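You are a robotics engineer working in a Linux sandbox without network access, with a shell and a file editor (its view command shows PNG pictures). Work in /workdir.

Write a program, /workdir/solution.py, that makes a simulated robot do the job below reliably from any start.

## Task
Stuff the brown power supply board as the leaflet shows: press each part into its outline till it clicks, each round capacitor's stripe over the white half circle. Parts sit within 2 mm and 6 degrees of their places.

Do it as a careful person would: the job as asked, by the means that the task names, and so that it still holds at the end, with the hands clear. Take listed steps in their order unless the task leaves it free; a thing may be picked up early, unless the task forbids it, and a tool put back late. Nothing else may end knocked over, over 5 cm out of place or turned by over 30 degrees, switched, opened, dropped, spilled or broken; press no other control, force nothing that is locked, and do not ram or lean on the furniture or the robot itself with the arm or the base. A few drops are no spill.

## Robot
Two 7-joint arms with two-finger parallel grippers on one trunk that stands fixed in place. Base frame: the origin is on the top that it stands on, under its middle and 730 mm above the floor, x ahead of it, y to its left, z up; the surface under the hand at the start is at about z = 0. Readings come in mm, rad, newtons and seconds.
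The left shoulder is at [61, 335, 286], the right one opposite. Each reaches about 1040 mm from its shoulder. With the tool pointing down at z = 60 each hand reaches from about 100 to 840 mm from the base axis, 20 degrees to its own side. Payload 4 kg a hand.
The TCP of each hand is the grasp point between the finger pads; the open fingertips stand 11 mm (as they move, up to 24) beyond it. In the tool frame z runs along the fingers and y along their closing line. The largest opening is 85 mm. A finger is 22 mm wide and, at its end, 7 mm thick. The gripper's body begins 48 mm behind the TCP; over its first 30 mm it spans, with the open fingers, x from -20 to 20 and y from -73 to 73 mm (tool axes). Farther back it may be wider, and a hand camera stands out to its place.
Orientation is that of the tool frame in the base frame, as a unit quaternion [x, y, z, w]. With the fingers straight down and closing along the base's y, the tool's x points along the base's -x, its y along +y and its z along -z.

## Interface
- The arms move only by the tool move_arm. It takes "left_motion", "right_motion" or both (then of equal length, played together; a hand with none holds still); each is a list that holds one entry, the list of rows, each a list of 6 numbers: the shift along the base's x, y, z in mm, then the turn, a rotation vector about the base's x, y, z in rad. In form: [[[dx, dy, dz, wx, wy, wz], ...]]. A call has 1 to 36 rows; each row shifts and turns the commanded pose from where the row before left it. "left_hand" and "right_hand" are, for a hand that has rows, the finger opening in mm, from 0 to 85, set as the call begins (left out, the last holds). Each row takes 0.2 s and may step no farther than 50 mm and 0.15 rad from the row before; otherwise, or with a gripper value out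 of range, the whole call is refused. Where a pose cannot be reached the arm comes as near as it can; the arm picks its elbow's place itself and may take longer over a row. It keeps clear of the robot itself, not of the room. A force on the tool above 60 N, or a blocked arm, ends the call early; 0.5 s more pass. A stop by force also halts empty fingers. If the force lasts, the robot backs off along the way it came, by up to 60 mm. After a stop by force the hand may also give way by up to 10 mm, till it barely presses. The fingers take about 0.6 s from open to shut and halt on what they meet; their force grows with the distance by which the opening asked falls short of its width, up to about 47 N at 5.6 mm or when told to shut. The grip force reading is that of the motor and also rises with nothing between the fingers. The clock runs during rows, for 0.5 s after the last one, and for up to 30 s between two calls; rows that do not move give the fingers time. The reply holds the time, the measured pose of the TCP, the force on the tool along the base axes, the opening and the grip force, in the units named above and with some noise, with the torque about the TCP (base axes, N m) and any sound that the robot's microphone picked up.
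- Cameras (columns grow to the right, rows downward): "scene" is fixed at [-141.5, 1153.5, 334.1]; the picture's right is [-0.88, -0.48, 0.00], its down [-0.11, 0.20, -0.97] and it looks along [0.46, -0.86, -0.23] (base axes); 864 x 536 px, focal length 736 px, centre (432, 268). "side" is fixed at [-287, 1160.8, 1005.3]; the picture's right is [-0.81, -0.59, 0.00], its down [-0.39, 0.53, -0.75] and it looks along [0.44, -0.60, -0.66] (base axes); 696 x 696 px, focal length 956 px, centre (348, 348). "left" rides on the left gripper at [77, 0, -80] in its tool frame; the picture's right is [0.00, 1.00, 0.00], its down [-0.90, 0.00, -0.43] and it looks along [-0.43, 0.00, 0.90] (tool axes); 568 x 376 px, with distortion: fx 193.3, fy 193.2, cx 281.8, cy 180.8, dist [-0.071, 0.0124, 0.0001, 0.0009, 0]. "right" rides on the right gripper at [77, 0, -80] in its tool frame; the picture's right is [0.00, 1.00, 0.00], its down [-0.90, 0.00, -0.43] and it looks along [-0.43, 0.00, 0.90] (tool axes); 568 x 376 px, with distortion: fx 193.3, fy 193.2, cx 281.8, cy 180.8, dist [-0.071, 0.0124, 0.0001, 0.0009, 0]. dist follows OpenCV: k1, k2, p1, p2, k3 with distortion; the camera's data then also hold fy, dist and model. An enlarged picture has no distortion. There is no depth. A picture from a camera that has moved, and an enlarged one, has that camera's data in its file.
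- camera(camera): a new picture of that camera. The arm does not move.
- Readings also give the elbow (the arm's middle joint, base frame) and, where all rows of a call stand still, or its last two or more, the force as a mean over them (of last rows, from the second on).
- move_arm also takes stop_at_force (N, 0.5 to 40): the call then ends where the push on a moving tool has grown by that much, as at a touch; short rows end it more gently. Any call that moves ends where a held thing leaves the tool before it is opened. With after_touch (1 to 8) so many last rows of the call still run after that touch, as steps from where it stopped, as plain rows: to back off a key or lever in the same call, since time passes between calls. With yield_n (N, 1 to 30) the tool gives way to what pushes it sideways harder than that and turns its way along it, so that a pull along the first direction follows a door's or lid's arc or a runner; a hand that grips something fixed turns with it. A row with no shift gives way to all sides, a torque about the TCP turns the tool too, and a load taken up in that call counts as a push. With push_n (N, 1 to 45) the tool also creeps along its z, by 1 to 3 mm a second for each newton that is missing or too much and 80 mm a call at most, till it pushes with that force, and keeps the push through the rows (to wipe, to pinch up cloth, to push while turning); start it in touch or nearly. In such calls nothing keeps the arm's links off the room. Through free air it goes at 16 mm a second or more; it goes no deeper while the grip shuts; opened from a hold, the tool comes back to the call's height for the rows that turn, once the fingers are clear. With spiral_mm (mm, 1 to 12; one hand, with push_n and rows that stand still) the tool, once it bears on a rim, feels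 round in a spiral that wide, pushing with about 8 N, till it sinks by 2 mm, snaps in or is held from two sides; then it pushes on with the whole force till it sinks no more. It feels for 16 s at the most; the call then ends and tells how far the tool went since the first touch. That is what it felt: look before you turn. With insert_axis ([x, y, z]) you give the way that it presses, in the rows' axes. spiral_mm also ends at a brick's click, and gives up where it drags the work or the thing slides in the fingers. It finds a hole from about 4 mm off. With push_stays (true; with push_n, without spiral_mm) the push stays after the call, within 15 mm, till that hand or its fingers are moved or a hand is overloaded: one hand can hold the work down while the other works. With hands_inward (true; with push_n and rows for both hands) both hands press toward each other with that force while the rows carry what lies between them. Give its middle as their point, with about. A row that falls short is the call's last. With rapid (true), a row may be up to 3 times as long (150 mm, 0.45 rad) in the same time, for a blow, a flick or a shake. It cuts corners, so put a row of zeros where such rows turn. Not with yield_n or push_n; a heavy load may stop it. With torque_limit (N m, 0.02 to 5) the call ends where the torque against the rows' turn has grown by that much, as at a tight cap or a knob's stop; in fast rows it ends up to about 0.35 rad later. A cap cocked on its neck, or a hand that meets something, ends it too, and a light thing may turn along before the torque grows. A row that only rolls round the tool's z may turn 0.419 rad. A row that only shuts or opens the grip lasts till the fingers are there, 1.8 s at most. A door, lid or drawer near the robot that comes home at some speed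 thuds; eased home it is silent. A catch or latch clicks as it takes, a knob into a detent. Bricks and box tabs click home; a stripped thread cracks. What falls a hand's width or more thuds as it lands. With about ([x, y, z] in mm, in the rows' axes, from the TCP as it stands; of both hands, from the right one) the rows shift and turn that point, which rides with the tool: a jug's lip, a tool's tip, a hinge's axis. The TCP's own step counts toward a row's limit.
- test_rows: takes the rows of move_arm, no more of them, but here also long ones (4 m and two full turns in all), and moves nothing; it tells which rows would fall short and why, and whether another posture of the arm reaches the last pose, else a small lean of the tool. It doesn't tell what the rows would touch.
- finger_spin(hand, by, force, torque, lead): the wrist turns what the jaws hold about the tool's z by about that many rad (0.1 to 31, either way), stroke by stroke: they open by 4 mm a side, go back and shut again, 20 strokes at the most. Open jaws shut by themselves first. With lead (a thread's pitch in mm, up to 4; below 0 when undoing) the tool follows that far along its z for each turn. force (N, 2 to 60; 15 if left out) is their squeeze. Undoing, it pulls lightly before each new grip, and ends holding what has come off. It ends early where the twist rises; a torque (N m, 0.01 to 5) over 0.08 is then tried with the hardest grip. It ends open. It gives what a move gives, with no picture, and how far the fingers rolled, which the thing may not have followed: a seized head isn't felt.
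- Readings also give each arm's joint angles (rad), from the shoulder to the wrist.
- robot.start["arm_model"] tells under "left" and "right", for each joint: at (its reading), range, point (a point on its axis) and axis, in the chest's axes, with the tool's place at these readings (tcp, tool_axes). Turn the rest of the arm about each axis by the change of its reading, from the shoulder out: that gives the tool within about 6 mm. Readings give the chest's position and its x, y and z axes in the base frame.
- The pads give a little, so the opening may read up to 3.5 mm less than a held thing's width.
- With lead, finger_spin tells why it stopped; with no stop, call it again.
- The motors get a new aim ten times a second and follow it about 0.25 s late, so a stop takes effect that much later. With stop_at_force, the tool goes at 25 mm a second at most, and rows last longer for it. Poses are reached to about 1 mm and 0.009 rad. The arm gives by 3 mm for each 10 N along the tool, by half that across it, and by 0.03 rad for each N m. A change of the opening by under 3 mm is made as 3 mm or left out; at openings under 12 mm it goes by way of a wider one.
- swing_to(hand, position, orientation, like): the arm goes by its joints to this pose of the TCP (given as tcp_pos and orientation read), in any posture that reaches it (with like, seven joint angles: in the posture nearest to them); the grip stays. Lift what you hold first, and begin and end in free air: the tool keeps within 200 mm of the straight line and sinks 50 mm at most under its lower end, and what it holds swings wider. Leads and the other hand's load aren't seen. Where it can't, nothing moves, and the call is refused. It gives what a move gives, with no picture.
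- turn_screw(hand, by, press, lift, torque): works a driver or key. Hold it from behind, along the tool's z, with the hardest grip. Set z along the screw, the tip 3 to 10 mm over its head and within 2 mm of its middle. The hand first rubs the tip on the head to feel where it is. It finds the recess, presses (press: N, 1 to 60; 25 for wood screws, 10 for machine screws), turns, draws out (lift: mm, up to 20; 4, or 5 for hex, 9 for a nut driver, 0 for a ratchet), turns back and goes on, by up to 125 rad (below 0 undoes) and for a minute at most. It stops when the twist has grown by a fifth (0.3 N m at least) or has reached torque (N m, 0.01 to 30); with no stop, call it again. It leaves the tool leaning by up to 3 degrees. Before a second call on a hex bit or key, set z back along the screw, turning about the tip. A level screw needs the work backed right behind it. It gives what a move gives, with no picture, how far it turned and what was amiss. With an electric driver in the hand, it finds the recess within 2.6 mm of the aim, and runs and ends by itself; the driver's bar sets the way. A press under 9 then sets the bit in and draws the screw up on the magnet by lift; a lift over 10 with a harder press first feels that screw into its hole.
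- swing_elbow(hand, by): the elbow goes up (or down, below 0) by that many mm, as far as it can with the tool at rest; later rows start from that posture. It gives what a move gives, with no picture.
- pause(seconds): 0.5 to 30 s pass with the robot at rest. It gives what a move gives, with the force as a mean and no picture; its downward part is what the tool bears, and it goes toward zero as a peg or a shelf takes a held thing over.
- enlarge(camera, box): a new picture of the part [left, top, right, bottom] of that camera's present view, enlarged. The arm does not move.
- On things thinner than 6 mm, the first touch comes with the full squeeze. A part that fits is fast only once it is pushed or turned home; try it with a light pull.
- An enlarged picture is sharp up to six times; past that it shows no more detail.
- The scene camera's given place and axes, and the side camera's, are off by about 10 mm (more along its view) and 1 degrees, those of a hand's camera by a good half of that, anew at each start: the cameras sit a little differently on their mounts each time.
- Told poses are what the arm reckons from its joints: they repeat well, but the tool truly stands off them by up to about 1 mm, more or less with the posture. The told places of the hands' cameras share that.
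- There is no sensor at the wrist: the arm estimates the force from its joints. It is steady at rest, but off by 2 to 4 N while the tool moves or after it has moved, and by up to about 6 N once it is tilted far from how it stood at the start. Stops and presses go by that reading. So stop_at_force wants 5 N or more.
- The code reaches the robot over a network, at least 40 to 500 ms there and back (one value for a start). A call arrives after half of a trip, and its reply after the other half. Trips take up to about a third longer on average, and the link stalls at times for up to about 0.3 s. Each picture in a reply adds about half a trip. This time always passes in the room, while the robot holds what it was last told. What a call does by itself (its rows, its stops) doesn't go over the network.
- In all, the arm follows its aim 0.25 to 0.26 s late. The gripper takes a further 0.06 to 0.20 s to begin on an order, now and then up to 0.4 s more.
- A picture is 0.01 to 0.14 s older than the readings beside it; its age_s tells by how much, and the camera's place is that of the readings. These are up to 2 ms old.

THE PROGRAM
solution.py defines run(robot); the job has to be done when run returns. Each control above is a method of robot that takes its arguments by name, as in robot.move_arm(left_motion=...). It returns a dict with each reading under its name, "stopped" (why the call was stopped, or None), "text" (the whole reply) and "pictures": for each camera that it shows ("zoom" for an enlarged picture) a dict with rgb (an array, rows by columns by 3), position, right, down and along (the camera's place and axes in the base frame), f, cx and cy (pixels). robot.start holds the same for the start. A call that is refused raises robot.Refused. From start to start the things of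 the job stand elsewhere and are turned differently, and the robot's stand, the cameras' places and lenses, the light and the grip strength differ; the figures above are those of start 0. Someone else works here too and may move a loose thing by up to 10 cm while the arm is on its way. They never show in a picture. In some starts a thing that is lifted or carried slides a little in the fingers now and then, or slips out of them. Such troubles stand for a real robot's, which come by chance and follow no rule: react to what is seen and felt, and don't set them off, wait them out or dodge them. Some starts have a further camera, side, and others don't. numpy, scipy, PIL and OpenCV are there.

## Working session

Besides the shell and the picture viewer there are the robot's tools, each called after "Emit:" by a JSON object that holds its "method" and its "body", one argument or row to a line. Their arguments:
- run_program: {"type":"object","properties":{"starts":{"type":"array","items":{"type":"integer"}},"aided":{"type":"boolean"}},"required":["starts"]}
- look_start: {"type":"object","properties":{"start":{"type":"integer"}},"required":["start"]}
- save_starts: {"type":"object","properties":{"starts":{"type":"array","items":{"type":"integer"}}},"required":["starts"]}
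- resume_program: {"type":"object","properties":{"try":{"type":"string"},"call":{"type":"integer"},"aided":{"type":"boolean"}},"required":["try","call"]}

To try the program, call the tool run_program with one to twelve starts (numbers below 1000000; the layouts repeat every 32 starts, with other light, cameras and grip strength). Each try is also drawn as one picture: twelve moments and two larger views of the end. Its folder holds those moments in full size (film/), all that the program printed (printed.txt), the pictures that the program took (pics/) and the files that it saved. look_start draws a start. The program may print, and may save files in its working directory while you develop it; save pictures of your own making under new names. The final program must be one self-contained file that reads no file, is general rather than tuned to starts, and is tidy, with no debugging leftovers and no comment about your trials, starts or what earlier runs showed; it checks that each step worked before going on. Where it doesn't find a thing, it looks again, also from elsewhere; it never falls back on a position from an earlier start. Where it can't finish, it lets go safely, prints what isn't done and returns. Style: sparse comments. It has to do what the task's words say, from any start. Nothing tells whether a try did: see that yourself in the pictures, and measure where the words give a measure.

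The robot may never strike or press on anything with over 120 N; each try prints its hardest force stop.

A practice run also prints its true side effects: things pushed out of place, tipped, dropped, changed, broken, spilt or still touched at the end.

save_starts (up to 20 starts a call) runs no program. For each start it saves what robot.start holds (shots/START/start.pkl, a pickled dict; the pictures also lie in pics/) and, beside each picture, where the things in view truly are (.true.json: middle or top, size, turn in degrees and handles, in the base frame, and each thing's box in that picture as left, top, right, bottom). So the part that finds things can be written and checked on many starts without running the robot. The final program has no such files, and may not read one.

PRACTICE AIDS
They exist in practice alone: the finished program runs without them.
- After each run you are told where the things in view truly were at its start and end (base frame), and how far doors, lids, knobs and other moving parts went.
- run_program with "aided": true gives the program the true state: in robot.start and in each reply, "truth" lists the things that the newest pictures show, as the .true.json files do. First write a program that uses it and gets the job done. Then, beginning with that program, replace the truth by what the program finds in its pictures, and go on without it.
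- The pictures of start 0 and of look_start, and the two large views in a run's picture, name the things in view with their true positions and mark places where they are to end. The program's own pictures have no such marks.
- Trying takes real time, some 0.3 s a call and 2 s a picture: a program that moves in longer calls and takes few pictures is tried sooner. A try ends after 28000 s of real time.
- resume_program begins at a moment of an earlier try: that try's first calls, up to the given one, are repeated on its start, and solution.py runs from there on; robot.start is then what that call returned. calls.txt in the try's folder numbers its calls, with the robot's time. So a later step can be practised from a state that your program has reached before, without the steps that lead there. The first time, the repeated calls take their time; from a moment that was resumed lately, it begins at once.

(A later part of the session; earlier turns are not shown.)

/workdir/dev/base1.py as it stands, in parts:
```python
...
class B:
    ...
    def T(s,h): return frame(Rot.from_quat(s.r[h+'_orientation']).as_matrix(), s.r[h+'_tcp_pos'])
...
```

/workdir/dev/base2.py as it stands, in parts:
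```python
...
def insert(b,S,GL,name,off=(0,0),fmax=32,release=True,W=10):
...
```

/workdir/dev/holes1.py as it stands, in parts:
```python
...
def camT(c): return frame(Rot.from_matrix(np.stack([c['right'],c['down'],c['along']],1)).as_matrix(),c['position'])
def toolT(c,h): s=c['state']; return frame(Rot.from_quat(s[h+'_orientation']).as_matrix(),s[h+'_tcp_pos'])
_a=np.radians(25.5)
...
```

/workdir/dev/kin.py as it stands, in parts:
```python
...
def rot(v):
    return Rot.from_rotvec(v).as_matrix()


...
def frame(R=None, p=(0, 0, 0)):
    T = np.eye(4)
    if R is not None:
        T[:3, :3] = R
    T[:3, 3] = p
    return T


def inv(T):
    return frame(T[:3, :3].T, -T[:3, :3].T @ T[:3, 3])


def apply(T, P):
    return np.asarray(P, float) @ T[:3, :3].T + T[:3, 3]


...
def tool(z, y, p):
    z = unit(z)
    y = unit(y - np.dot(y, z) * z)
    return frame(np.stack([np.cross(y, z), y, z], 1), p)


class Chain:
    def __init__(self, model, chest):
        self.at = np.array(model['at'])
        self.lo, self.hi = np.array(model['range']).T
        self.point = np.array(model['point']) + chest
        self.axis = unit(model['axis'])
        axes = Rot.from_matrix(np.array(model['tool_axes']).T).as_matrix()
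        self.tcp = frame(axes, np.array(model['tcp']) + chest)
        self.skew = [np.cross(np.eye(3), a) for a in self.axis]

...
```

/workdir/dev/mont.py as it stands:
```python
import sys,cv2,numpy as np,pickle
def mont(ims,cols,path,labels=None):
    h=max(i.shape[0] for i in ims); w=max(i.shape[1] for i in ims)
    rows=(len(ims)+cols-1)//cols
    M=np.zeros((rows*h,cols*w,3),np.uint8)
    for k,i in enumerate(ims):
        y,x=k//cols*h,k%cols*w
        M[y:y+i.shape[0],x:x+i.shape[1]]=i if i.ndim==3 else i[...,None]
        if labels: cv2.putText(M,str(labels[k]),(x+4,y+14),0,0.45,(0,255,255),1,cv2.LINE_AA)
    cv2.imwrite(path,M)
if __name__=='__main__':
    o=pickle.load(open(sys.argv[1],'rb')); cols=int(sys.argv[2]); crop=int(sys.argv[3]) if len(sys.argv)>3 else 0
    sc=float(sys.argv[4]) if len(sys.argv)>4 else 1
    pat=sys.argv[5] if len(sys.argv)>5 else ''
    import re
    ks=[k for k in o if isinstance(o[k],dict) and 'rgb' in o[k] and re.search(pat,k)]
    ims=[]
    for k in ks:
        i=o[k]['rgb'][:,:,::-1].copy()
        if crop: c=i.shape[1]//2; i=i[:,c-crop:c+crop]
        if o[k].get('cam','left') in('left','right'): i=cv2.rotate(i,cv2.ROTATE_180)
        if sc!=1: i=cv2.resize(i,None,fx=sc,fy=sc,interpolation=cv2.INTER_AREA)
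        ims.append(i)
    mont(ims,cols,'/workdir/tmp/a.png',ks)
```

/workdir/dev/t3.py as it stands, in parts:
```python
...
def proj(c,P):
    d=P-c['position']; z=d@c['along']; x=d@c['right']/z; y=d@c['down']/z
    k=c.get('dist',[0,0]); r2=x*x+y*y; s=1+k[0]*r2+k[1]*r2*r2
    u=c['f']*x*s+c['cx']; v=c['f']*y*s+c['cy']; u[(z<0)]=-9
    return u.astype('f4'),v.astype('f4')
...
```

Emit:
{"method": "run_program", "body": {
  "starts": [0],
  "aided": true
}}

```text
start 0: the program ran to its end; ended at 80 s after 40 calls; force stops 0; side effects: none; picture: runs/012_start0/film.png
truly, at the start (base frame, mm): short white header middle [471.0, 91.0, 5.0], turned 161.0 degrees; long cream header middle [501.0, 638.0, 5.0], turned -60.0 degrees; blue relay middle [475.0, 388.0, 8.0], turned -77.0 degrees; yellow block capacitor middle [44.0, 121.0, 6.0], turned 131.0 degrees; yellow block capacitor middle [159.0, 610.0, 6.0], turned -60.0 degrees; red dipped capacitor middle [571.0, 512.0, 6.0], turned 27.0 degrees; red dipped capacitor middle [474.0, 250.0, 6.0], turned 77.0 degrees; black round capacitor middle [658.0, -79.0, 6.0], turned 160.0 degrees; black round capacitor middle [307.0, 121.0, 6.0], turned 84.0 degrees; green round capacitor middle [184.0, 338.0, 8.0], turned 54.0 degrees; green round capacitor middle [520.0, 492.0, 8.0], turned 177.0 degrees; green round capacitor middle [186.0, 123.0, 8.0], turned 1.0 degrees; copper line choke middle [341.0, 456.0, 17.0], turned -172.0 degrees; copper line choke middle [438.0, 411.0, 9.0], turned 97.0 degrees; small teal transformer middle [444.0, 198.0, 10.0], turned 122.0 degrees; large yellow transformer middle [146.0, 224.0, 17.0], turned 108.0 degrees
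truly, at the end (base frame, mm): short white header middle [471.0, 91.0, 5.0], turned 161.0 degrees; long cream header middle [501.0, 638.0, 5.0], turned -60.0 degrees; blue relay middle [475.0, 388.0, 8.0], turned -77.0 degrees; yellow block capacitor middle [44.0, 121.0, 6.0], turned 131.0 degrees; yellow block capacitor middle [159.0, 610.0, 6.0], turned -60.0 degrees; red dipped capacitor middle [571.0, 512.0, 6.0], turned 27.0 degrees; red dipped capacitor middle [474.0, 250.0, 6.0], turned 77.0 degrees; black round capacitor middle [307.0, 121.0, 6.0], turned 84.0 degrees; green round capacitor middle [184.0, 338.0, 8.0], turned 54.0 degrees; green round capacitor middle [520.0, 492.0, 8.0], turned 177.0 degrees; green round capacitor middle [186.0, 123.0, 8.0], turned 1.0 degrees; copper line choke middle [341.0, 456.0, 17.0], turned -172.0 degrees; copper line choke middle [438.0, 411.0, 9.0], turned 97.0 degrees; small teal transformer middle [444.0, 198.0, 10.0], turned 122.0 degrees; large yellow transformer middle [146.0, 224.0, 17.0], turned 108.0 degrees; finned heat sink middle [365.0, 139.0, 8.0], turned -86.0 degrees
swing right [ 330. -150.  150.] dq 0.74 dt 2.9 real 1.3 err [ 0.5  0.2 -0.2] [-0.002 -0.002  0.   ] q [ 0.565  0.269 -0.023  2.131  0.007  0.74   2.548] qerr 0.007 None 
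swing left [350. 330. 250.] dq 1.33 dt 4.5 real 2.0 err [-0.5 -0.1  0.1] [ 0.     0.002 -0.002] q [ 1.424  0.286  1.749  2.054 -0.307  1.159 -2.684] qerr 0.034 None 
REFUSED left [330. 167. 212.] True [ 2.39 -1.34  2.87  2.2  -0.92  1.48 -2.99] it found no way there; nothing moved
swing left [330. 160. 282.] dq 1.36 dt 5.7 real 2.4 err [-0.1  0.1  0.1] [ 0.002 -0.    -0.001] q [ 1.763 -0.738  1.648  2.295 -0.449  0.752 -1.3  ] qerr 0.02 None 
swing left [350. 330. 250.] dq 1.42 dt 5.1 real 2.3 err [-0.3  0.   0.2] [ 0.002 -0.002  0.   ] q [ 1.429  0.288  1.759  2.058 -0.312  1.157 -2.676] qerr 0.042 None 
swing left [165.  60. 324.] dq 1.44 dt 5.3 real 2.5 err [-0.   0.3  0.1] [ 0.001  0.003 -0.002] q [ 1.639 -0.028  0.689  1.861 -0.227  1.375 -1.25 ] qerr 0.212 None 
swing left [173. -30. 324.] dq 0.55 dt 4.0 real 1.3 err [ 0.2 -0.2 -0.2] [ 0.    -0.001  0.001] q [ 1.593  0.3    0.674  1.536 -0.356  1.564 -0.71 ] qerr 0.048 None 
swing left [408. 310. 398.] dq 1.95 dt 7.8 real 2.8 err [-0.3 -0.4 -0.3] [-0.002  0.004  0.004] q [ 1.501  0.422  2.051  1.644 -0.457  1.553 -2.602] qerr 0.055 None 
swing left [416. 209. 384.] dq 0.59 dt 3.9 real 1.2 err [ 0.4 -0.1  0.3] [ 0.001 -0.003  0.002] q [ 1.325  1.012  2.358  1.614 -0.866  1.932 -2.995] qerr 0.007 None 
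swing left [426. 423. 384.] dq 1.84 dt 7.7 real 2.7 err [-0.3 -0.4  0.1] [ 0.002  0.001 -0.003] q [ 0.634  0.705  2.051  1.613 -0.881  1.95  -1.183] qerr 0.032 None
```

```bash
cd /workdir; cat > dev/u.py <<'E'
import sys; sys.path.insert(0,'/workdir/dev')
import pickle, cv2, numpy as np
from kin import *
from mont import mont
np.set_printoptions(suppress=True,linewidth=170,precision=2)
_a=np.radians(25.5)
MOUNT=tool([-np.sin(_a),0,np.cos(_a)],np.array([-np.cos(_a),0,-np.sin(_a)]),[77,0,-80])
cal=pickle.load(open('/workdir/tmp/cal0.pkl','rb'))
def camT(c): return frame(Rot.from_matrix(np.stack([c['right'],c['down'],c['along']],1)).as_matrix(),c['position'])
def toolT(c,h): s=c['state']; return frame(Rot.from_quat(s[h+'_orientation']).as_matrix(),s[h+'_tcp_pos'])
def trueC(c):
    h=c['cam']; T=camT(c)@inv(MOUNT); T[:3,3]=toolT(c,h)[:3,3]; return T@cal[h]
def proj(c,C,P):
    P=apply(inv(C),P); x=P[...,:2]/P[...,2:]
    k=c.get('dist',[0,0]); r2=(x*x).sum(-1,keepdims=True); x=x*(1+k[0]*r2+k[1]*r2*r2)
    return x*c['f']+[c['cx'],c['cy']]
def ortho(c,C,F,u0,u1,v0,v1,s,grid=10,gamma=1):
    U,V=np.meshgrid(np.arange(u0,u1,1/s),np.arange(v0,v1,1/s))
    uv=proj(c,C,apply(F,np.stack([U,V,0*U],-1))).astype('f4')
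    im=cv2.remap(c['rgb'],uv[...,0],uv[...,1],cv2.INTER_CUBIC)[...,::-1].copy()
    im=(255*(im/255)**gamma).astype('u1')
    ov=im.copy()
    for g in range(-(-u0//grid)*grid,u1,grid):
        cv2.line(ov,(int((g-u0)*s),0),(int((g-u0)*s),im.shape[0]),(0,0,255))
        if g%(2*grid)==0: cv2.putText(im,str(g),(int((g-u0)*s)+1,28),0,.35,(0,255,255)); cv2.putText(ov,str(g),(int((g-u0)*s)+1,28),0,.35,(0,255,255))
    for g in range(-(-v0//grid)*grid,v1,grid):
        cv2.line(ov,(0,int((g-v0)*s)),(im.shape[1],int((g-v0)*s)),(0,0,255))
        if g%(2*grid)==0: cv2.putText(im,str(g),(2,int((g-v0)*s)),0,.35,(0,255,255)); cv2.putText(ov,str(g),(2,int((g-v0)*s)),0,.35,(0,255,255))
    return cv2.addWeighted(im,.75,ov,.25,0)
E
python3 - <<'E'
import sys; sys.path.insert(0,'/workdir/dev')
from u import *
o=pickle.load(open('runs/012_start0/pics.pkl','rb'))
ims=[];lab=[]
for a in (0,90):
    for k in ['g %d 85'%a,'g %d 35'%a,'g %d 0'%a]:
        c=o[k]; T=toolT(c,'right')
        F=T@(tool([0,-1,0],np.array([0,0,1.]),[0,0,0]) if a==0 else tool([1,0,0],np.array([0,0,1.]),[0,0,0]))
        ims.append(ortho(c,trueC(c),F,-80 if a else -40,80 if a else 120,-130,40,3.8,gamma=.55)); lab.append(k)
mont(ims,3,'tmp/a.png',lab)
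ims=[]
for a in (0,90):
        c=o['G %d'%a]; T=toolT(c,'right')
        F=T@(tool([0,-1,0],np.array([0,0,1.]),[0,0,0]) if a==0 else tool([1,0,0],np.array([0,0,1.]),[0,0,0]))
        ims.append(ortho(c,trueC(c),F,-140,140,-300,40,2.6,gamma=.6,grid=20))
mont(ims,2,'tmp/b.png')
E
```

```text
(no output)
```

View /workdir/tmp/a.png

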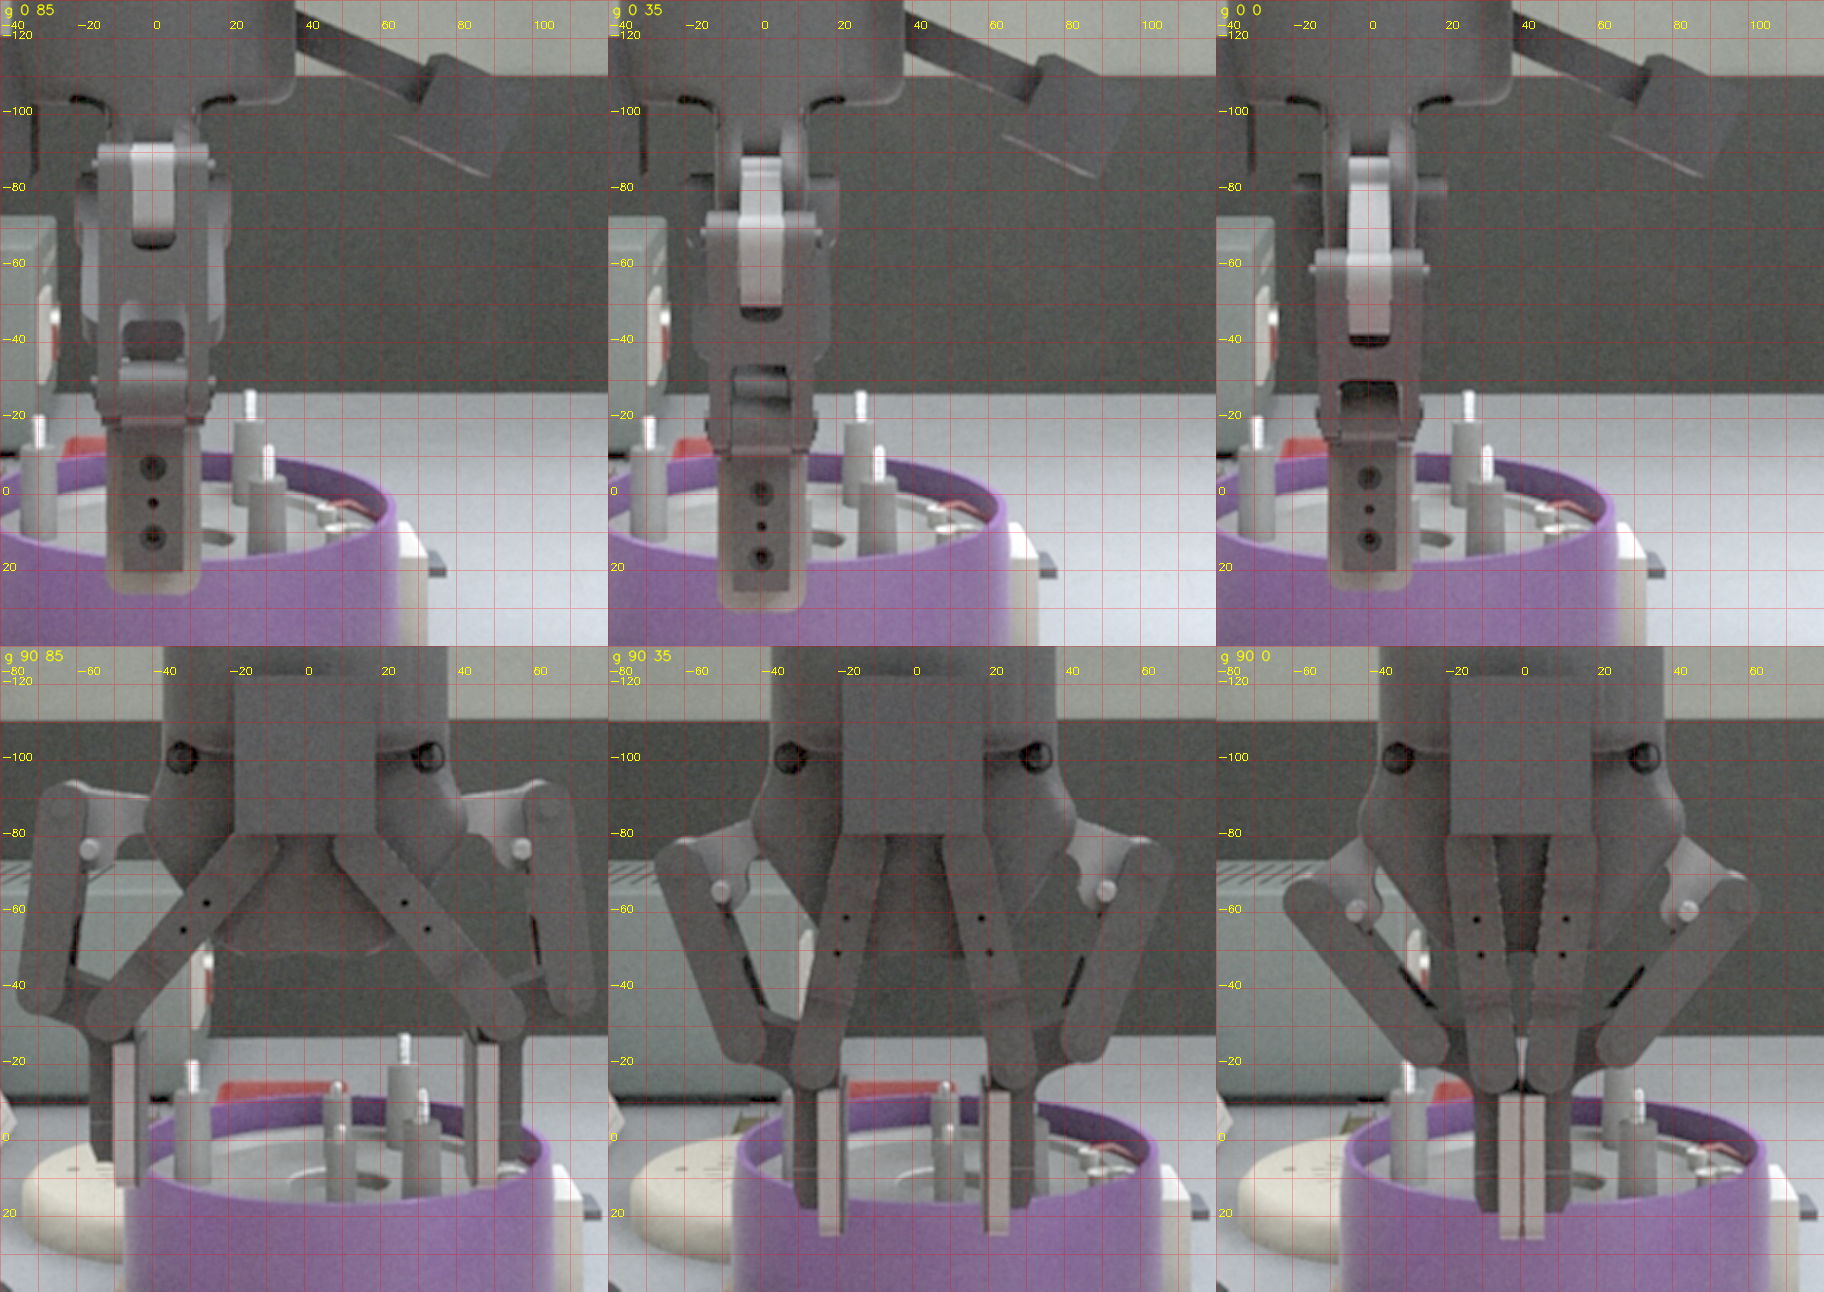

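View /workdir/tmp/b.png

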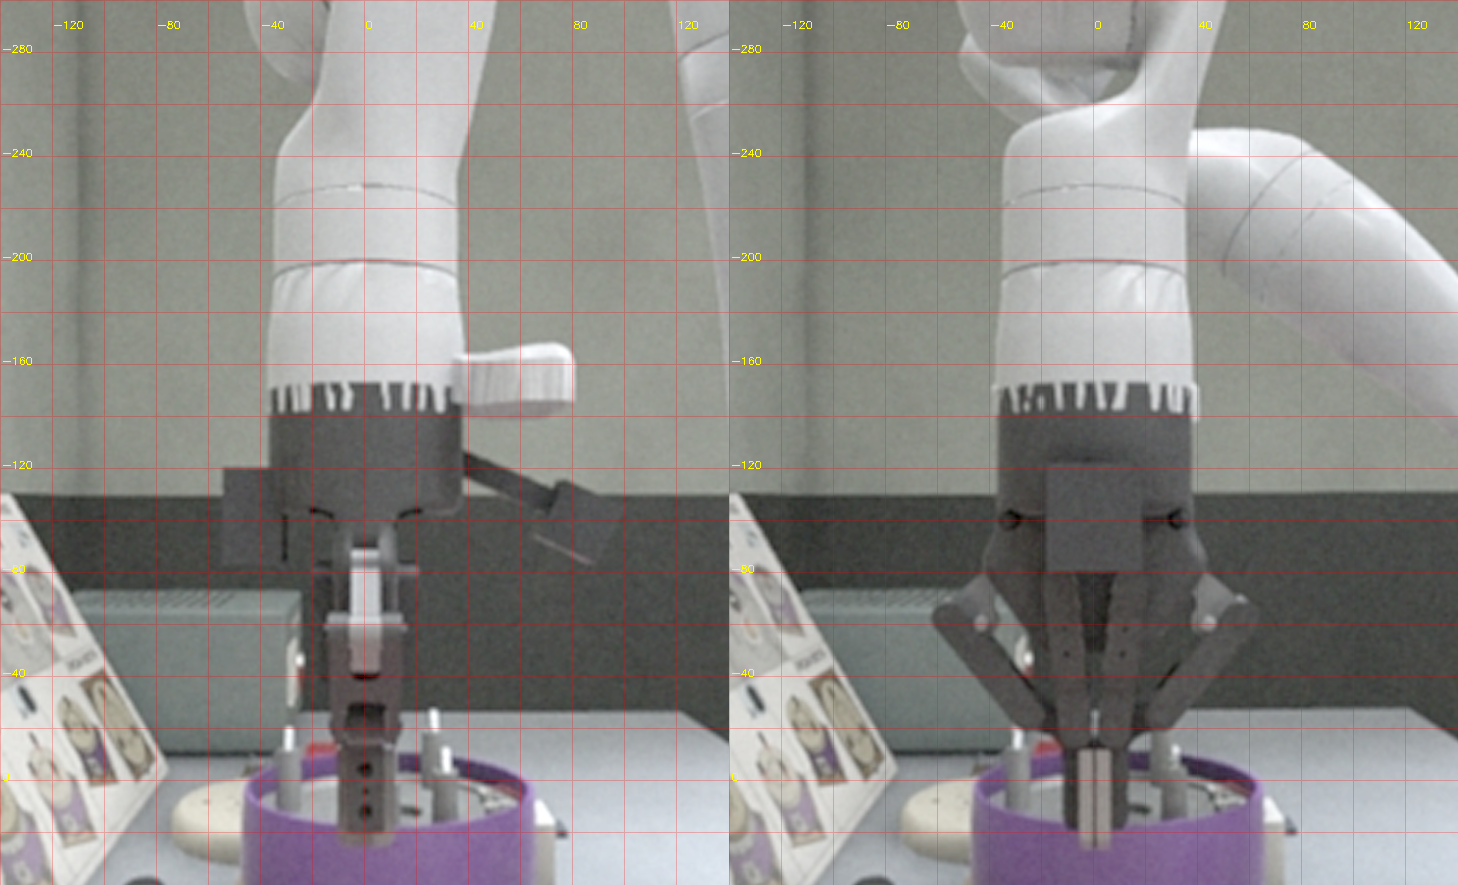

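```bash
cd /workdir; python3 - <<'E'
import sys; sys.path.insert(0,'/workdir/dev')
from u import *
o=pickle.load(open('runs/012_start0/pics.pkl','rb'))
ims=[o[k]['rgb'][::-1,::-1,::-1] for k in ['w0','z0','z1','w2','z3','z4']]
mont(ims,3,'tmp/a.png')
# top-down orthos at several heights
ims=[];lab=[]
for z in (0,40,100):
  for k in ('z0','z1'):
    c=o[k]; F=frame(rot([0,0,-np.pi/2])@np.diag([1.,-1,-1]),[0,0,z])
    ims.append(ortho(c,trueC(c),F,-140,140,-140,140,2.2,gamma=.6,grid=20)); lab.append((k,z))
mont([ims[i] for i in (0,2,4,1,3,5)],3,'tmp/b.png',[lab[i] for i in (0,2,4,1,3,5)])
E
```

```text
(no output)
```

View /workdir/tmp/a.png

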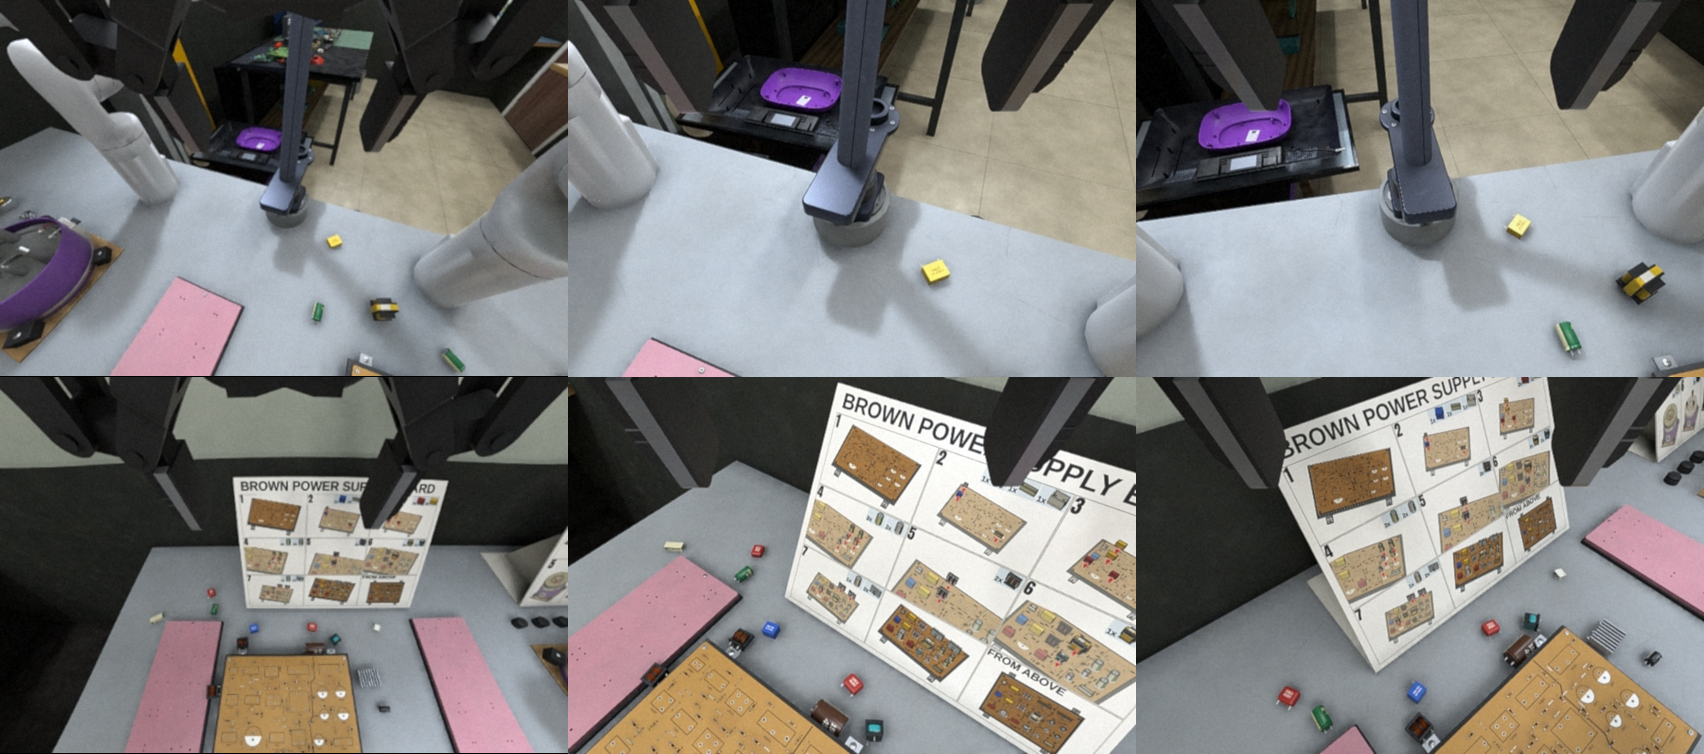

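View /workdir/tmp/b.png

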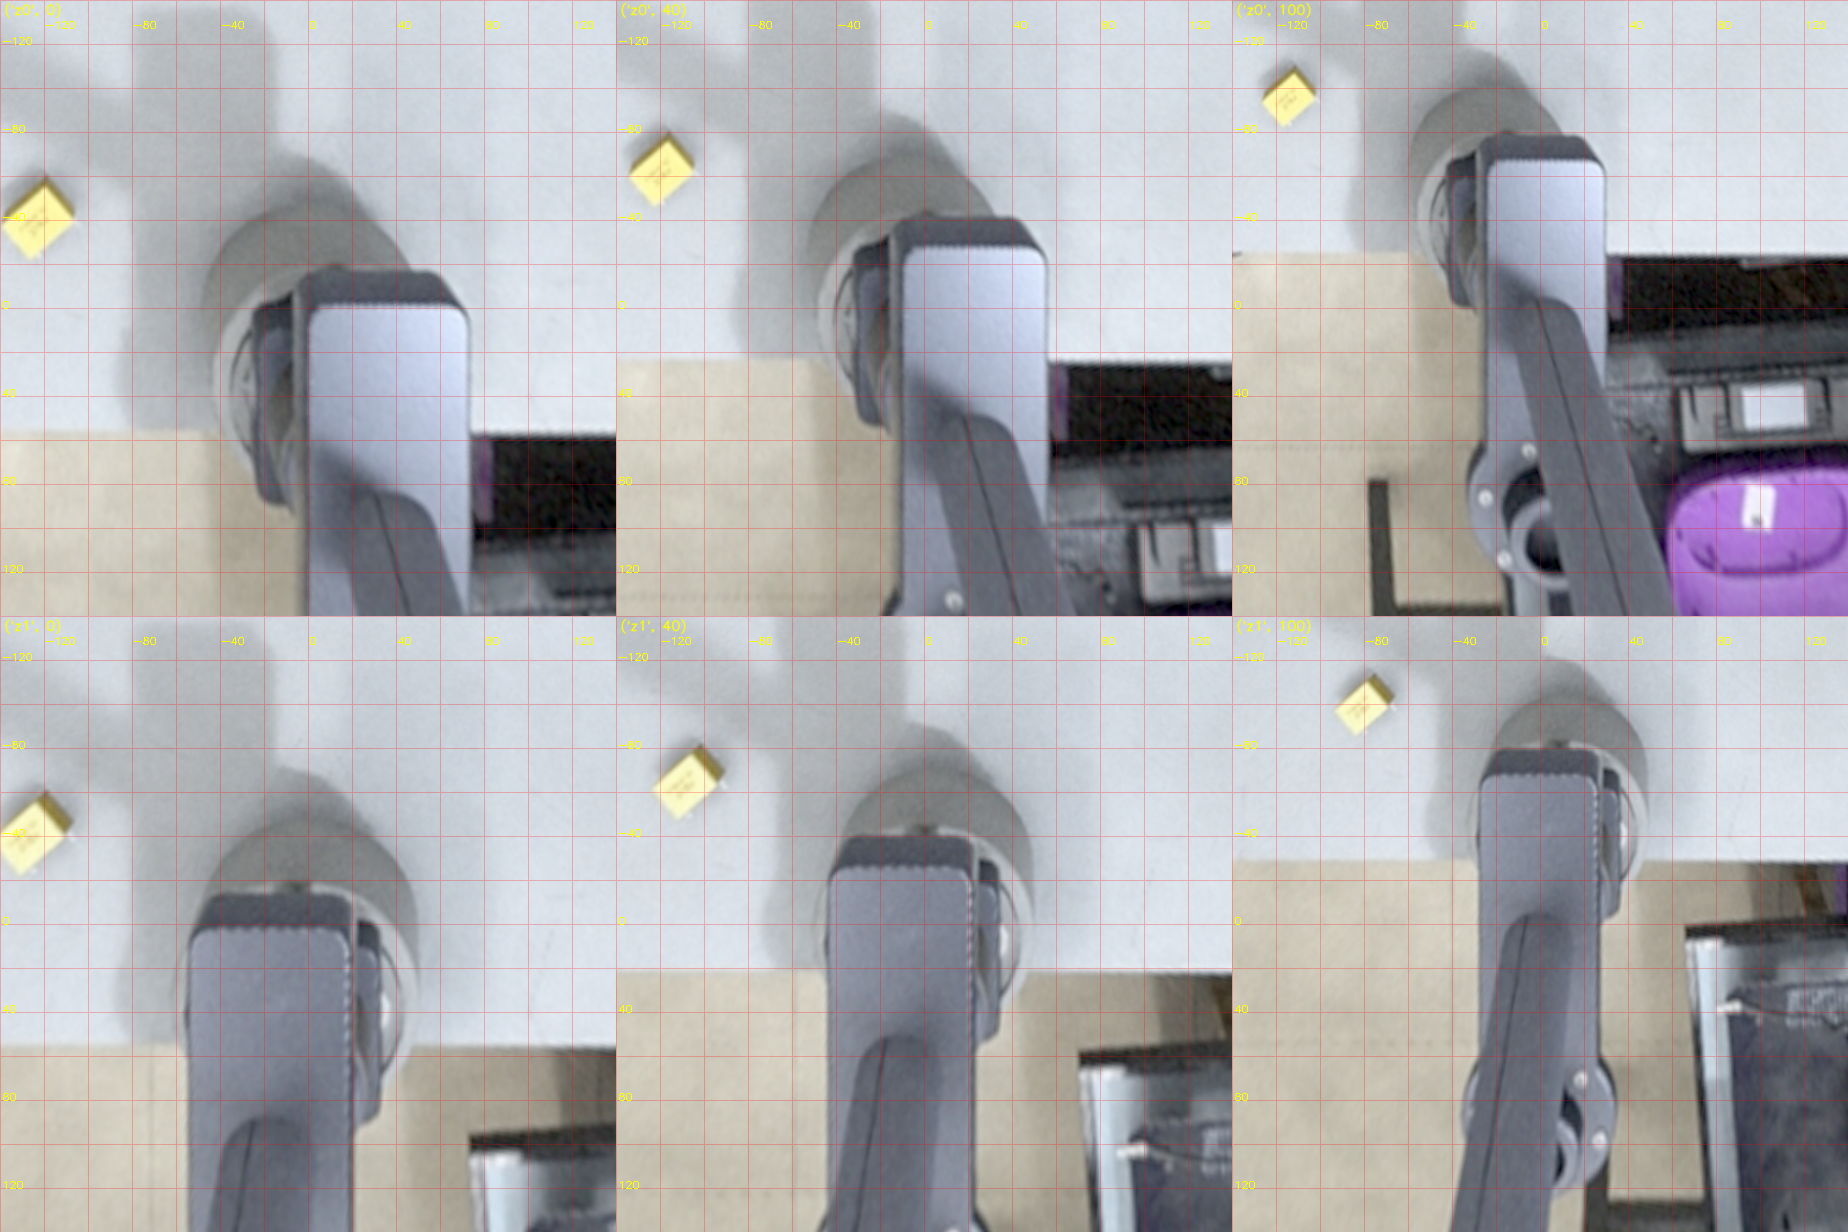

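```bash
cd /workdir; python3 - <<'E'
import sys; sys.path.insert(0,'/workdir/dev')
from u import *
from scipy.optimize import least_squares
o=pickle.load(open('runs/012_start0/pics.pkl','rb'))
def tri(obs,z=None):
    def res(x):
        r=[]
        for k,(u,v) in obs:
            c=o[k]; H,W=c['rgb'].shape[:2]; r+=list(proj(c,trueC(c),x)-[W-1-u,H-1-v])
        if z is not None: r.append(10*(x[2]-z))
        return r
    s=least_squares(res,[550,300,50.]); return s.x, s.fun
print(tri([('w2',(233,100)),('z3',(270,7))]))
print(tri([('w2',(247,230)),('z3',(217,222)),('z4',(241,293))]))
print(tri([('w2',(409,230)),('z4',(434,151))]))
print(tri([('w2',(447,100))],260))
print(tri([('z4',(86,194))],0))
print(tri([('w2',(150,170))],0), tri([('w2',(520,228))],0))
for p in [(161,244),(222,244),(410,242),(463,242)]: print(tri([('w2',p)],12))
c=o['w2']; print({k:v for k,v in c.items() if k not in('rgb','state','truth')})
c=o['z2']; print({k:v for k,v in c.items() if k not in('rgb','state','truth')})
print([t for k in o for t in (o[k]['truth'] or []) if 'sink' in t['name'] or 'brown' in t['name'] or 'leaf' in t['name'] or 'board' in t['name']][:12])
print(set(t['name'] for k in o for t in (o[k]['truth'] or [])))
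E
```

```text
(array([677.83, 408.2 , 263.14]), array([ 0.03, -0.56, -0.12,  0.31]))
(array([527.28, 406.11,   3.97]), array([-0.37, -0.49, -0.83,  1.45, -0.61, -1.02]))
(array([519.33,  -6.63,  10.91]), array([ 0.03, -0.28,  0.09,  0.17]))
(array([695.64, -26.09, 260.  ]), array([0., 0., 0.]))
(array([828.52, 501.68,  -0.  ]), array([-0.,  0., -0.]))
(array([741.86, 753.74,  -0.  ]), array([ 0.,  0., -0.])) (array([ 522.29, -342.72,    0.  ]), array([-0.,  0.,  0.]))
(array([486.74, 615.19,  12.  ]), array([-0.,  0.,  0.]))
(array([488.39, 462.41,  12.  ]), array([ 0., -0.,  0.]))
(array([487.72,   2.82,  12.  ]), array([-0., -0.,  0.]))
(array([ 483.33, -137.79,   12.  ]), array([-0.,  0.,  0.]))
{'position': array([320.1, 309.9, 465.7]), 'right': array([ 0.,  1., -0.]), 'down': array([ 0.82, -0.  ,  0.57]), 'along': array([ 0.57, -0.  , -0.82]), 'f': 193.3, 'cx': 281.8, 'cy': 180.8, 'fy': 193.2, 'dist': array([-0.07,  0.01,  0.  ,  0.  ,  0.  ]), 'model': 'radial', 'age_s': 0.082, 'cam': 'left'}
{'position': array([320.1, 309.9, 465.7]), 'right': array([ 0.,  1., -0.]), 'down': array([ 0.82, -0.  ,  0.57]), 'along': array([ 0.57, -0.  , -0.82]), 'f': 341.0, 'cx': 285.3, 'cy': 187.8, 'age_s': 0.068, 'cam': 'left', 'keys': ['stopped', 'text', '1.76 times; it has an f, cx and cy of its own', 'truth', 'pictures']}
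[]
{'large yellow transformer', 'red dipped capacitor', 'blue relay', 'yellow block capacitor', 'long cream header', 'copper line choke', 'small teal transformer', 'short white header', 'black round capacitor', 'green round capacitor'}
```

```bash
mkdir -p /workdir/src; cd /workdir/src; cat > a_geometry.py <<'E'
"""Stuffs the brown power supply board. Lengths are in mm, poses are 4 x 4 matrices."""
import itertools

import cv2
import numpy as np
from scipy.optimize import least_squares
from scipy.sparse.csgraph import dijkstra
from scipy.spatial import ConvexHull
from scipy.spatial.transform import Rotation as Rot

X, Y, Z = np.eye(3)
HANDS = ('left', 'right')
OTHER = {'left': 'right', 'right': 'left'}
RANDOM = np.random.default_rng(1)
norm = np.linalg.norm


class Trouble(Exception):
    """A step did not work."""


def rot(v):
    return Rot.from_rotvec(v).as_matrix()


def rotvec(R):
    return Rot.from_matrix(R).as_rotvec()


def frame(R=None, p=(0, 0, 0)):
    R, p = np.eye(3) if R is None else np.asarray(R), np.asarray(p)
    T = np.zeros(np.broadcast_shapes(R.shape[:-2], p.shape[:-1]) + (4, 4))
    T[..., :3, :3], T[..., :3, 3], T[..., 3, 3] = R, p, 1
    return T


def shift(x=0, y=0, z=0):
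    return frame(None, [x, y, z])


def turn(axis, degrees):
    return frame(rot(np.multiply.outer(np.radians(degrees), axis)))


def inv(T):
    R = np.swapaxes(T[..., :3, :3], -1, -2)
    return frame(R, -(R @ T[..., :3, 3:])[..., 0])


def apply(T, P):
    at = T[:3, 3] if T.ndim == 2 else T[..., None, :3, 3]
    return np.asarray(P) @ np.swapaxes(T[..., :3, :3], -1, -2) + at


def unit(v):
    v = np.asarray(v, float)
    return v / np.maximum(norm(v, axis=-1, keepdims=True), 1e-12)


def aimed(z, y, p=(0, 0, 0)):
    z = unit(z)
    x = unit(np.cross(y, z))
    return frame(np.stack([x, np.cross(z, x), z], -1), p)


def nudged(T, v, about=(0, 0, 0)):
    """T shifted by v[:3] and turned by the rotation vector v[3:] about one of its own points."""
    v = np.asarray(v)
    R = rot(v[..., 3:]) @ T[..., :3, :3]
    return frame(R, T[..., :3, 3] + v[..., :3] + (T[..., :3, :3] - R) @ np.asarray(about, float))


def apart(A, B):
    """Distance and angle in degrees between two poses."""
    return norm(A[:3, 3] - B[:3, 3]), np.degrees(norm(rotvec(A[:3, :3] @ B[:3, :3].T)))


def between(A, B, share):
    step = np.r_[B[:3, 3] - A[:3, 3], rotvec(B[:3, :3] @ A[:3, :3].T)]
    return nudged(A, np.multiply.outer(share, step))


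def grid(*axes):
    return np.stack(np.meshgrid(*axes, indexing='ij'), -1).reshape(-1, len(axes))


class Solid:
    """A box given by its ranges in a frame, its edges along z rounded by a radius."""

    def __init__(self, x, y, z, pose=np.eye(4), radius=0):
        ranges = np.array([(-r, r) if np.isscalar(r) else sorted(r) for r in (x, y, z)], float)
        self.half, self.radius = np.ptp(ranges, axis=1) / 2, radius
        self.pose = pose @ shift(*ranges.mean(1))
        self.back = inv(self.pose)

    def moved(self, T, grow=0):
        return Solid(*(self.half + grow), T @ self.pose, self.radius and self.radius + grow)

    def distance(self, P):
        q = np.abs(apply(self.back, P)) - self.half
        d = outside(q[..., 0] + self.radius, q[..., 1] + self.radius) - self.radius
        return outside(d, q[..., 2])

    def points(self, step):
        P = grid(*[np.linspace(-h, h, int(np.ceil(2 * h / step)) + 1) for h in self.half])
        P = P[(np.abs(P) > self.half - 1e-6).any(1)]
        over = np.maximum(np.abs(P[:, :2]) - self.half[:2] + self.radius, 0)
        P[:, :2] -= np.sign(P[:, :2]) * unit(over) * np.maximum(norm(over, axis=1, keepdims=True) - self.radius, 0)
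        return apply(self.pose, P)

    def entry(self, eye, rays):
        """Where the rays from the eye enter the box, in ray lengths; infinite if they miss it."""
        start, rays = apply(self.back, eye), rays @ self.back[:3, :3].T + 1e-9
        near, far = ((np.sign(rays) * side * self.half - start) / rays for side in (-1, 1))
        near, far = near.max(-1), far.min(-1)
        return np.where((near < far) & (far > 0), near, np.inf)


def outside(a, b):
    return np.hypot(np.maximum(a, 0), np.maximum(b, 0)) + np.minimum(np.maximum(a, b), 0)


def clearance(solids, P, most=60):
    flat = P.reshape(-1, 3)
    middle, reach = (flat.min(0) + flat.max(0)) / 2, norm(np.ptp(flat, axis=0)) / 2
    gap = np.full(len(flat), float(most))
    for solid in solids:
        if solid.distance(middle) < reach + most:
            gap = np.minimum(gap, solid.distance(flat))
    return gap.reshape(P.shape[:-1])


class Chain:
    """The kinematics of one arm."""

    def __init__(self, model, chest):
        self.at = np.array(model['at'])
        self.low, self.high = np.array(model['range']).T
        self.point = np.array(model['point']) + chest
        self.axis = unit(model['axis'])
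        axes = Rot.from_matrix(np.array(model['tool_axes']).T).as_matrix()
        self.tcp = frame(axes, np.array(model['tcp']) + chest)
        self.skew = [np.cross(np.eye(3), a) for a in self.axis]

    def forward(self, Q):
        Q = np.atleast_2d(Q) - self.at
        R, t = np.tile(np.eye(3), (len(Q), 1, 1)), np.zeros((len(Q), 3))
        sin, cos = np.sin(Q)[..., None, None], np.cos(Q)[..., None, None]
        points, axes = [], []
        for j, K in enumerate(self.skew):
            points.append(R @ self.point[j] + t)
            axes.append(R @ self.axis[j])
            R = R @ (np.eye(3) + sin[:, j] * K + (1 - cos[:, j]) * (K @ K))
            t = points[-1] - R @ self.point[j]
        return frame(R, t) @ self.tcp, np.stack(points, 1), np.stack(axes, 1)

    def solve(self, goals, seeds, margin=0.08, rounds=30):
        goals = np.reshape(goals, (-1, 4, 4))
        low, high = self.low + margin, self.high - margin
        Q = np.clip(np.broadcast_to(seeds, (len(goals), 7)), low, high)
        for _ in range(rounds):
            T, P, A = self.forward(Q)
            angle = rotvec(goals[:, :3, :3] @ T[:, :3, :3].transpose(0, 2, 1))
            error = np.hstack([(goals[:, :3, 3] - T[:, :3, 3]) / 300, angle])
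            if np.abs(error).max() < 1e-4:
                break
            J = np.concatenate([np.cross(A, T[:, None, :3, 3] - P) / 300, A], 2)
            for _ in range(2):
                step = (J @ np.linalg.solve(J.transpose(0, 2, 1) @ J + 2e-3 * np.eye(6), error[..., None]))[..., 0]
                J = J * ~(((Q <= low) & (step < 0)) | ((Q >= high) & (step > 0)))[..., None]
            Q = np.clip(Q + step / np.maximum(1, 2 * np.abs(step).max(1, keepdims=True)), low, high)
        return Q, np.abs(error).max(1) < 2e-3
E
cd /workdir; python3 - <<'E'
import sys; sys.path.insert(0,'src')
from a_geometry import *
import pickle
np.set_printoptions(suppress=True,precision=2,linewidth=160)
st=pickle.load(open('shots/0/start.pkl','rb'))
for h in HANDS:
    c=Chain(st['arm_model'][h],np.array(st['chest position']))
    for q in ([0]*7,[0,0.3,0,1.8,0,1.04,0],[0.5,0.3,0,1.8,0,1.04,0],[0,0.3,0,1.8,0,1.04,.5],[0,0.3,0,1.8,0.5,1.04,0]):
        T,P,A=c.forward(np.array(q,float)); print(h,q,'tcp',T[0,:3,3],'x',T[0,:3,0],'z',T[0,:3,2],'elbow',P[0,3],'wrist',P[0,5])
E
```

```text
left [0, 0, 0, 0, 0, 0, 0] tcp [  60.21  328.83 1330.5 ] x [-1.  0.  0.] z [0. 0. 1.] elbow [ 60.11 335.64 706.61] wrist [  60.14  329.05 1021.  ]
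left [0, 0.3, 0, 1.8, 0, 1.04, 0] tcp [456.26 328.78 219.57] x [ 1. -0.  0.] z [ 0. -0. -1.] elbow [184.47 335.63 687.8 ] wrist [455.84 329.02 529.07]
left [0.5, 0.3, 0, 1.8, 0, 1.04, 0] tcp [407.08 139.02 219.57] x [ 0.88 -0.48  0.  ] z [ 0. -0. -1.] elbow [171.85 275.34 687.8 ] wrist [406.83 139.44 529.07]
left [0, 0.3, 0, 1.8, 0, 1.04, 0.5] tcp [456.24 328.78 219.57] x [ 0.88 -0.48  0.  ] z [ 0. -0. -1.] elbow [184.47 335.63 687.8 ] wrist [455.84 329.02 529.07]
left [0, 0.3, 0, 1.8, 0.5, 1.04, 0] tcp [472.69 456.8  247.62] x [ 0.97 -0.24 -0.05] z [ 0.05  0.41 -0.91] elbow [184.47 335.63 687.8 ] wrist [455.81 329.05 529.02]
right [0, 0, 0, 0, 0, 0, 0] tcp [  60.04 -328.47 1330.33] x [-1. -0. -0.] z [-0. -0.  1.] elbow [  60.1  -335.16  706.55] wrist [  60.04 -328.65 1020.83]
right [0, 0.3, 0, 1.8, 0, 1.04, 0] tcp [ 456.25 -328.44  219.65] x [ 1. -0.  0.] z [ 0.  0. -1.] elbow [ 184.44 -335.16  687.77] wrist [ 455.76 -328.65  529.15]
right [0.5, 0.3, 0, 1.8, 0, 1.04, 0] tcp [ 407.1  -138.68  219.65] x [0.88 0.48 0.  ] z [ 0.  0. -1.] elbow [ 171.79 -274.9   687.77] wrist [ 406.77 -139.1   529.15]
right [0, 0.3, 0, 1.8, 0, 1.04, 0.5] tcp [ 456.26 -328.48  219.65] x [0.88 0.48 0.  ] z [ 0.  0. -1.] elbow [ 184.44 -335.16  687.77] wrist [ 455.76 -328.65  529.15]
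right [0, 0.3, 0, 1.8, 0.5, 1.04, 0] tcp [ 472.63 -456.48  247.7 ] x [ 0.97  0.24 -0.05] z [ 0.05 -0.41 -0.91] elbow [ 184.44 -335.16  687.77] wrist [ 455.72 -328.69  529.08]
```

```bash
cd /workdir; python3 - <<'E'
import sys; sys.path.insert(0,'src')
from a_geometry import *
import pickle
np.set_printoptions(suppress=True,precision=2,linewidth=160)
for s in range(0,16,3):
  st=pickle.load(open(f'shots/{s}/start.pkl','rb'))
  for h in HANDS:
    c=Chain(st['arm_model'][h],np.array(st['chest position']))
    T,P,A=c.forward(np.array([0,0.3,0,1.8,0,1.04,0])); print(s,h,'tcp',T[0,:3,3],'x',T[0,:3,0],'z',T[0,:3,2],st[h+'_joint angles'],st[h+'_orientation'])
o=pickle.load(open('runs/011_start0/pics.pkl','rb'))
for l in o['log'][:4]: print(l[0],l[4],l[5][:3,3],l[5][:3,0])
E
```

```text
0 left tcp [456.26 328.78 219.57] x [ 1. -0.  0.] z [ 0. -0. -1.] [0.119, 0.262, 0.824, 1.518, -0.194, 1.445, -2.429] [0.0, 1.0, 0.0, 0.0]
0 right tcp [ 456.25 -328.44  219.65] x [ 1. -0.  0.] z [ 0.  0. -1.] [0.831, 0.367, 0.03, 1.389, -0.01, 1.384, 2.34] [0.0, 1.0, 0.0, 0.0]
3 left tcp [455.97 328.81 219.58] x [1. 0. 0.] z [ 0. -0. -1.] [-0.021, 0.408, 0.686, 1.415, -0.258, 1.408, -2.433] [0.0, 1.0, 0.0, 0.0]
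3 right tcp [ 456.17 -328.61  219.62] x [ 1. -0.  0.] z [ 0.  0. -1.] [0.874, 0.45, 0.009, 1.375, -0.003, 1.316, 2.276] [0.0, 1.0, 0.0, 0.0]
6 left tcp [456.35 328.62 219.46] x [ 1. -0.  0.] z [ 0. -0. -1.] [-0.162, 0.494, 0.593, 1.389, -0.276, 1.34, -2.379] [0.0, 1.0, 0.0, 0.0]
6 right tcp [ 456.43 -328.6   219.57] x [1. 0. 0.] z [ 0. -0. -1.] [0.766, 0.353, -0.042, 1.421, 0.014, 1.368, 2.334] [0.0, 1.0, 0.0, 0.0]
9 left tcp [456.01 328.68 219.59] x [1. 0. 0.] z [ 0. -0. -1.] [0.538, 0.274, 1.145, 1.765, -0.262, 1.272, -2.47] [0.0, 1.0, 0.0, 0.0]
9 right tcp [ 456.1  -328.75  219.63] x [ 1. -0.  0.] z [ 0.  0. -1.] [0.848, 0.38, 0.024, 1.234, -0.009, 1.527, 2.318] [0.0, 1.0, 0.0, 0.0]
12 left tcp [456.18 328.72 219.68] x [ 1. -0.  0.] z [ 0.  0. -1.] [-0.951, 0.099, 0.339, 1.7, -0.033, 1.349, -1.847] [0.0, 1.0, -0.001, 0.0]
12 right tcp [ 456.31 -328.41  219.74] x [ 1. -0.  0.] z [ 0.  0. -1.] [0.881, 0.445, 0.017, 1.347, -0.009, 1.349, 2.278] [0.001, 1.0, 0.0, 0.0]
15 left tcp [456.44 328.66 219.65] x [ 1. -0.  0.] z [ 0. -0. -1.] [-0.497, 0.375, 0.325, 1.401, -0.119, 1.384, -2.316] [0.001, 1.0, 0.0, 0.0]
15 right tcp [ 456.41 -328.54  219.61] x [ 1. -0.  0.] z [ 0. -0. -1.] [0.843, 0.375, 0.037, 1.361, -0.016, 1.403, 2.334] [0.001, 1.0, 0.001, 0.0]
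right [ 0.79 -0.1   0.74  2.02  0.07  1.19  3.06] [ 329.7 -329.7  279.8] [-1. -0. -0.]
left [ 1.72  1.08  1.78  1.71 -1.04  1.68 -3.06] [329.8 -20.4 200. ] [-1.  0. -0.]
left [ 0.68  1.07  2.11  2.17 -0.85  1.67 -3.04] [330.5 419.5 200.6] [ 0. -1.  0.]
left [-0.15  0.7   1.63  2.   -0.74  1.29 -2.14] [198.6 649.9 199.7] [-0.5  -0.87  0.01]
```

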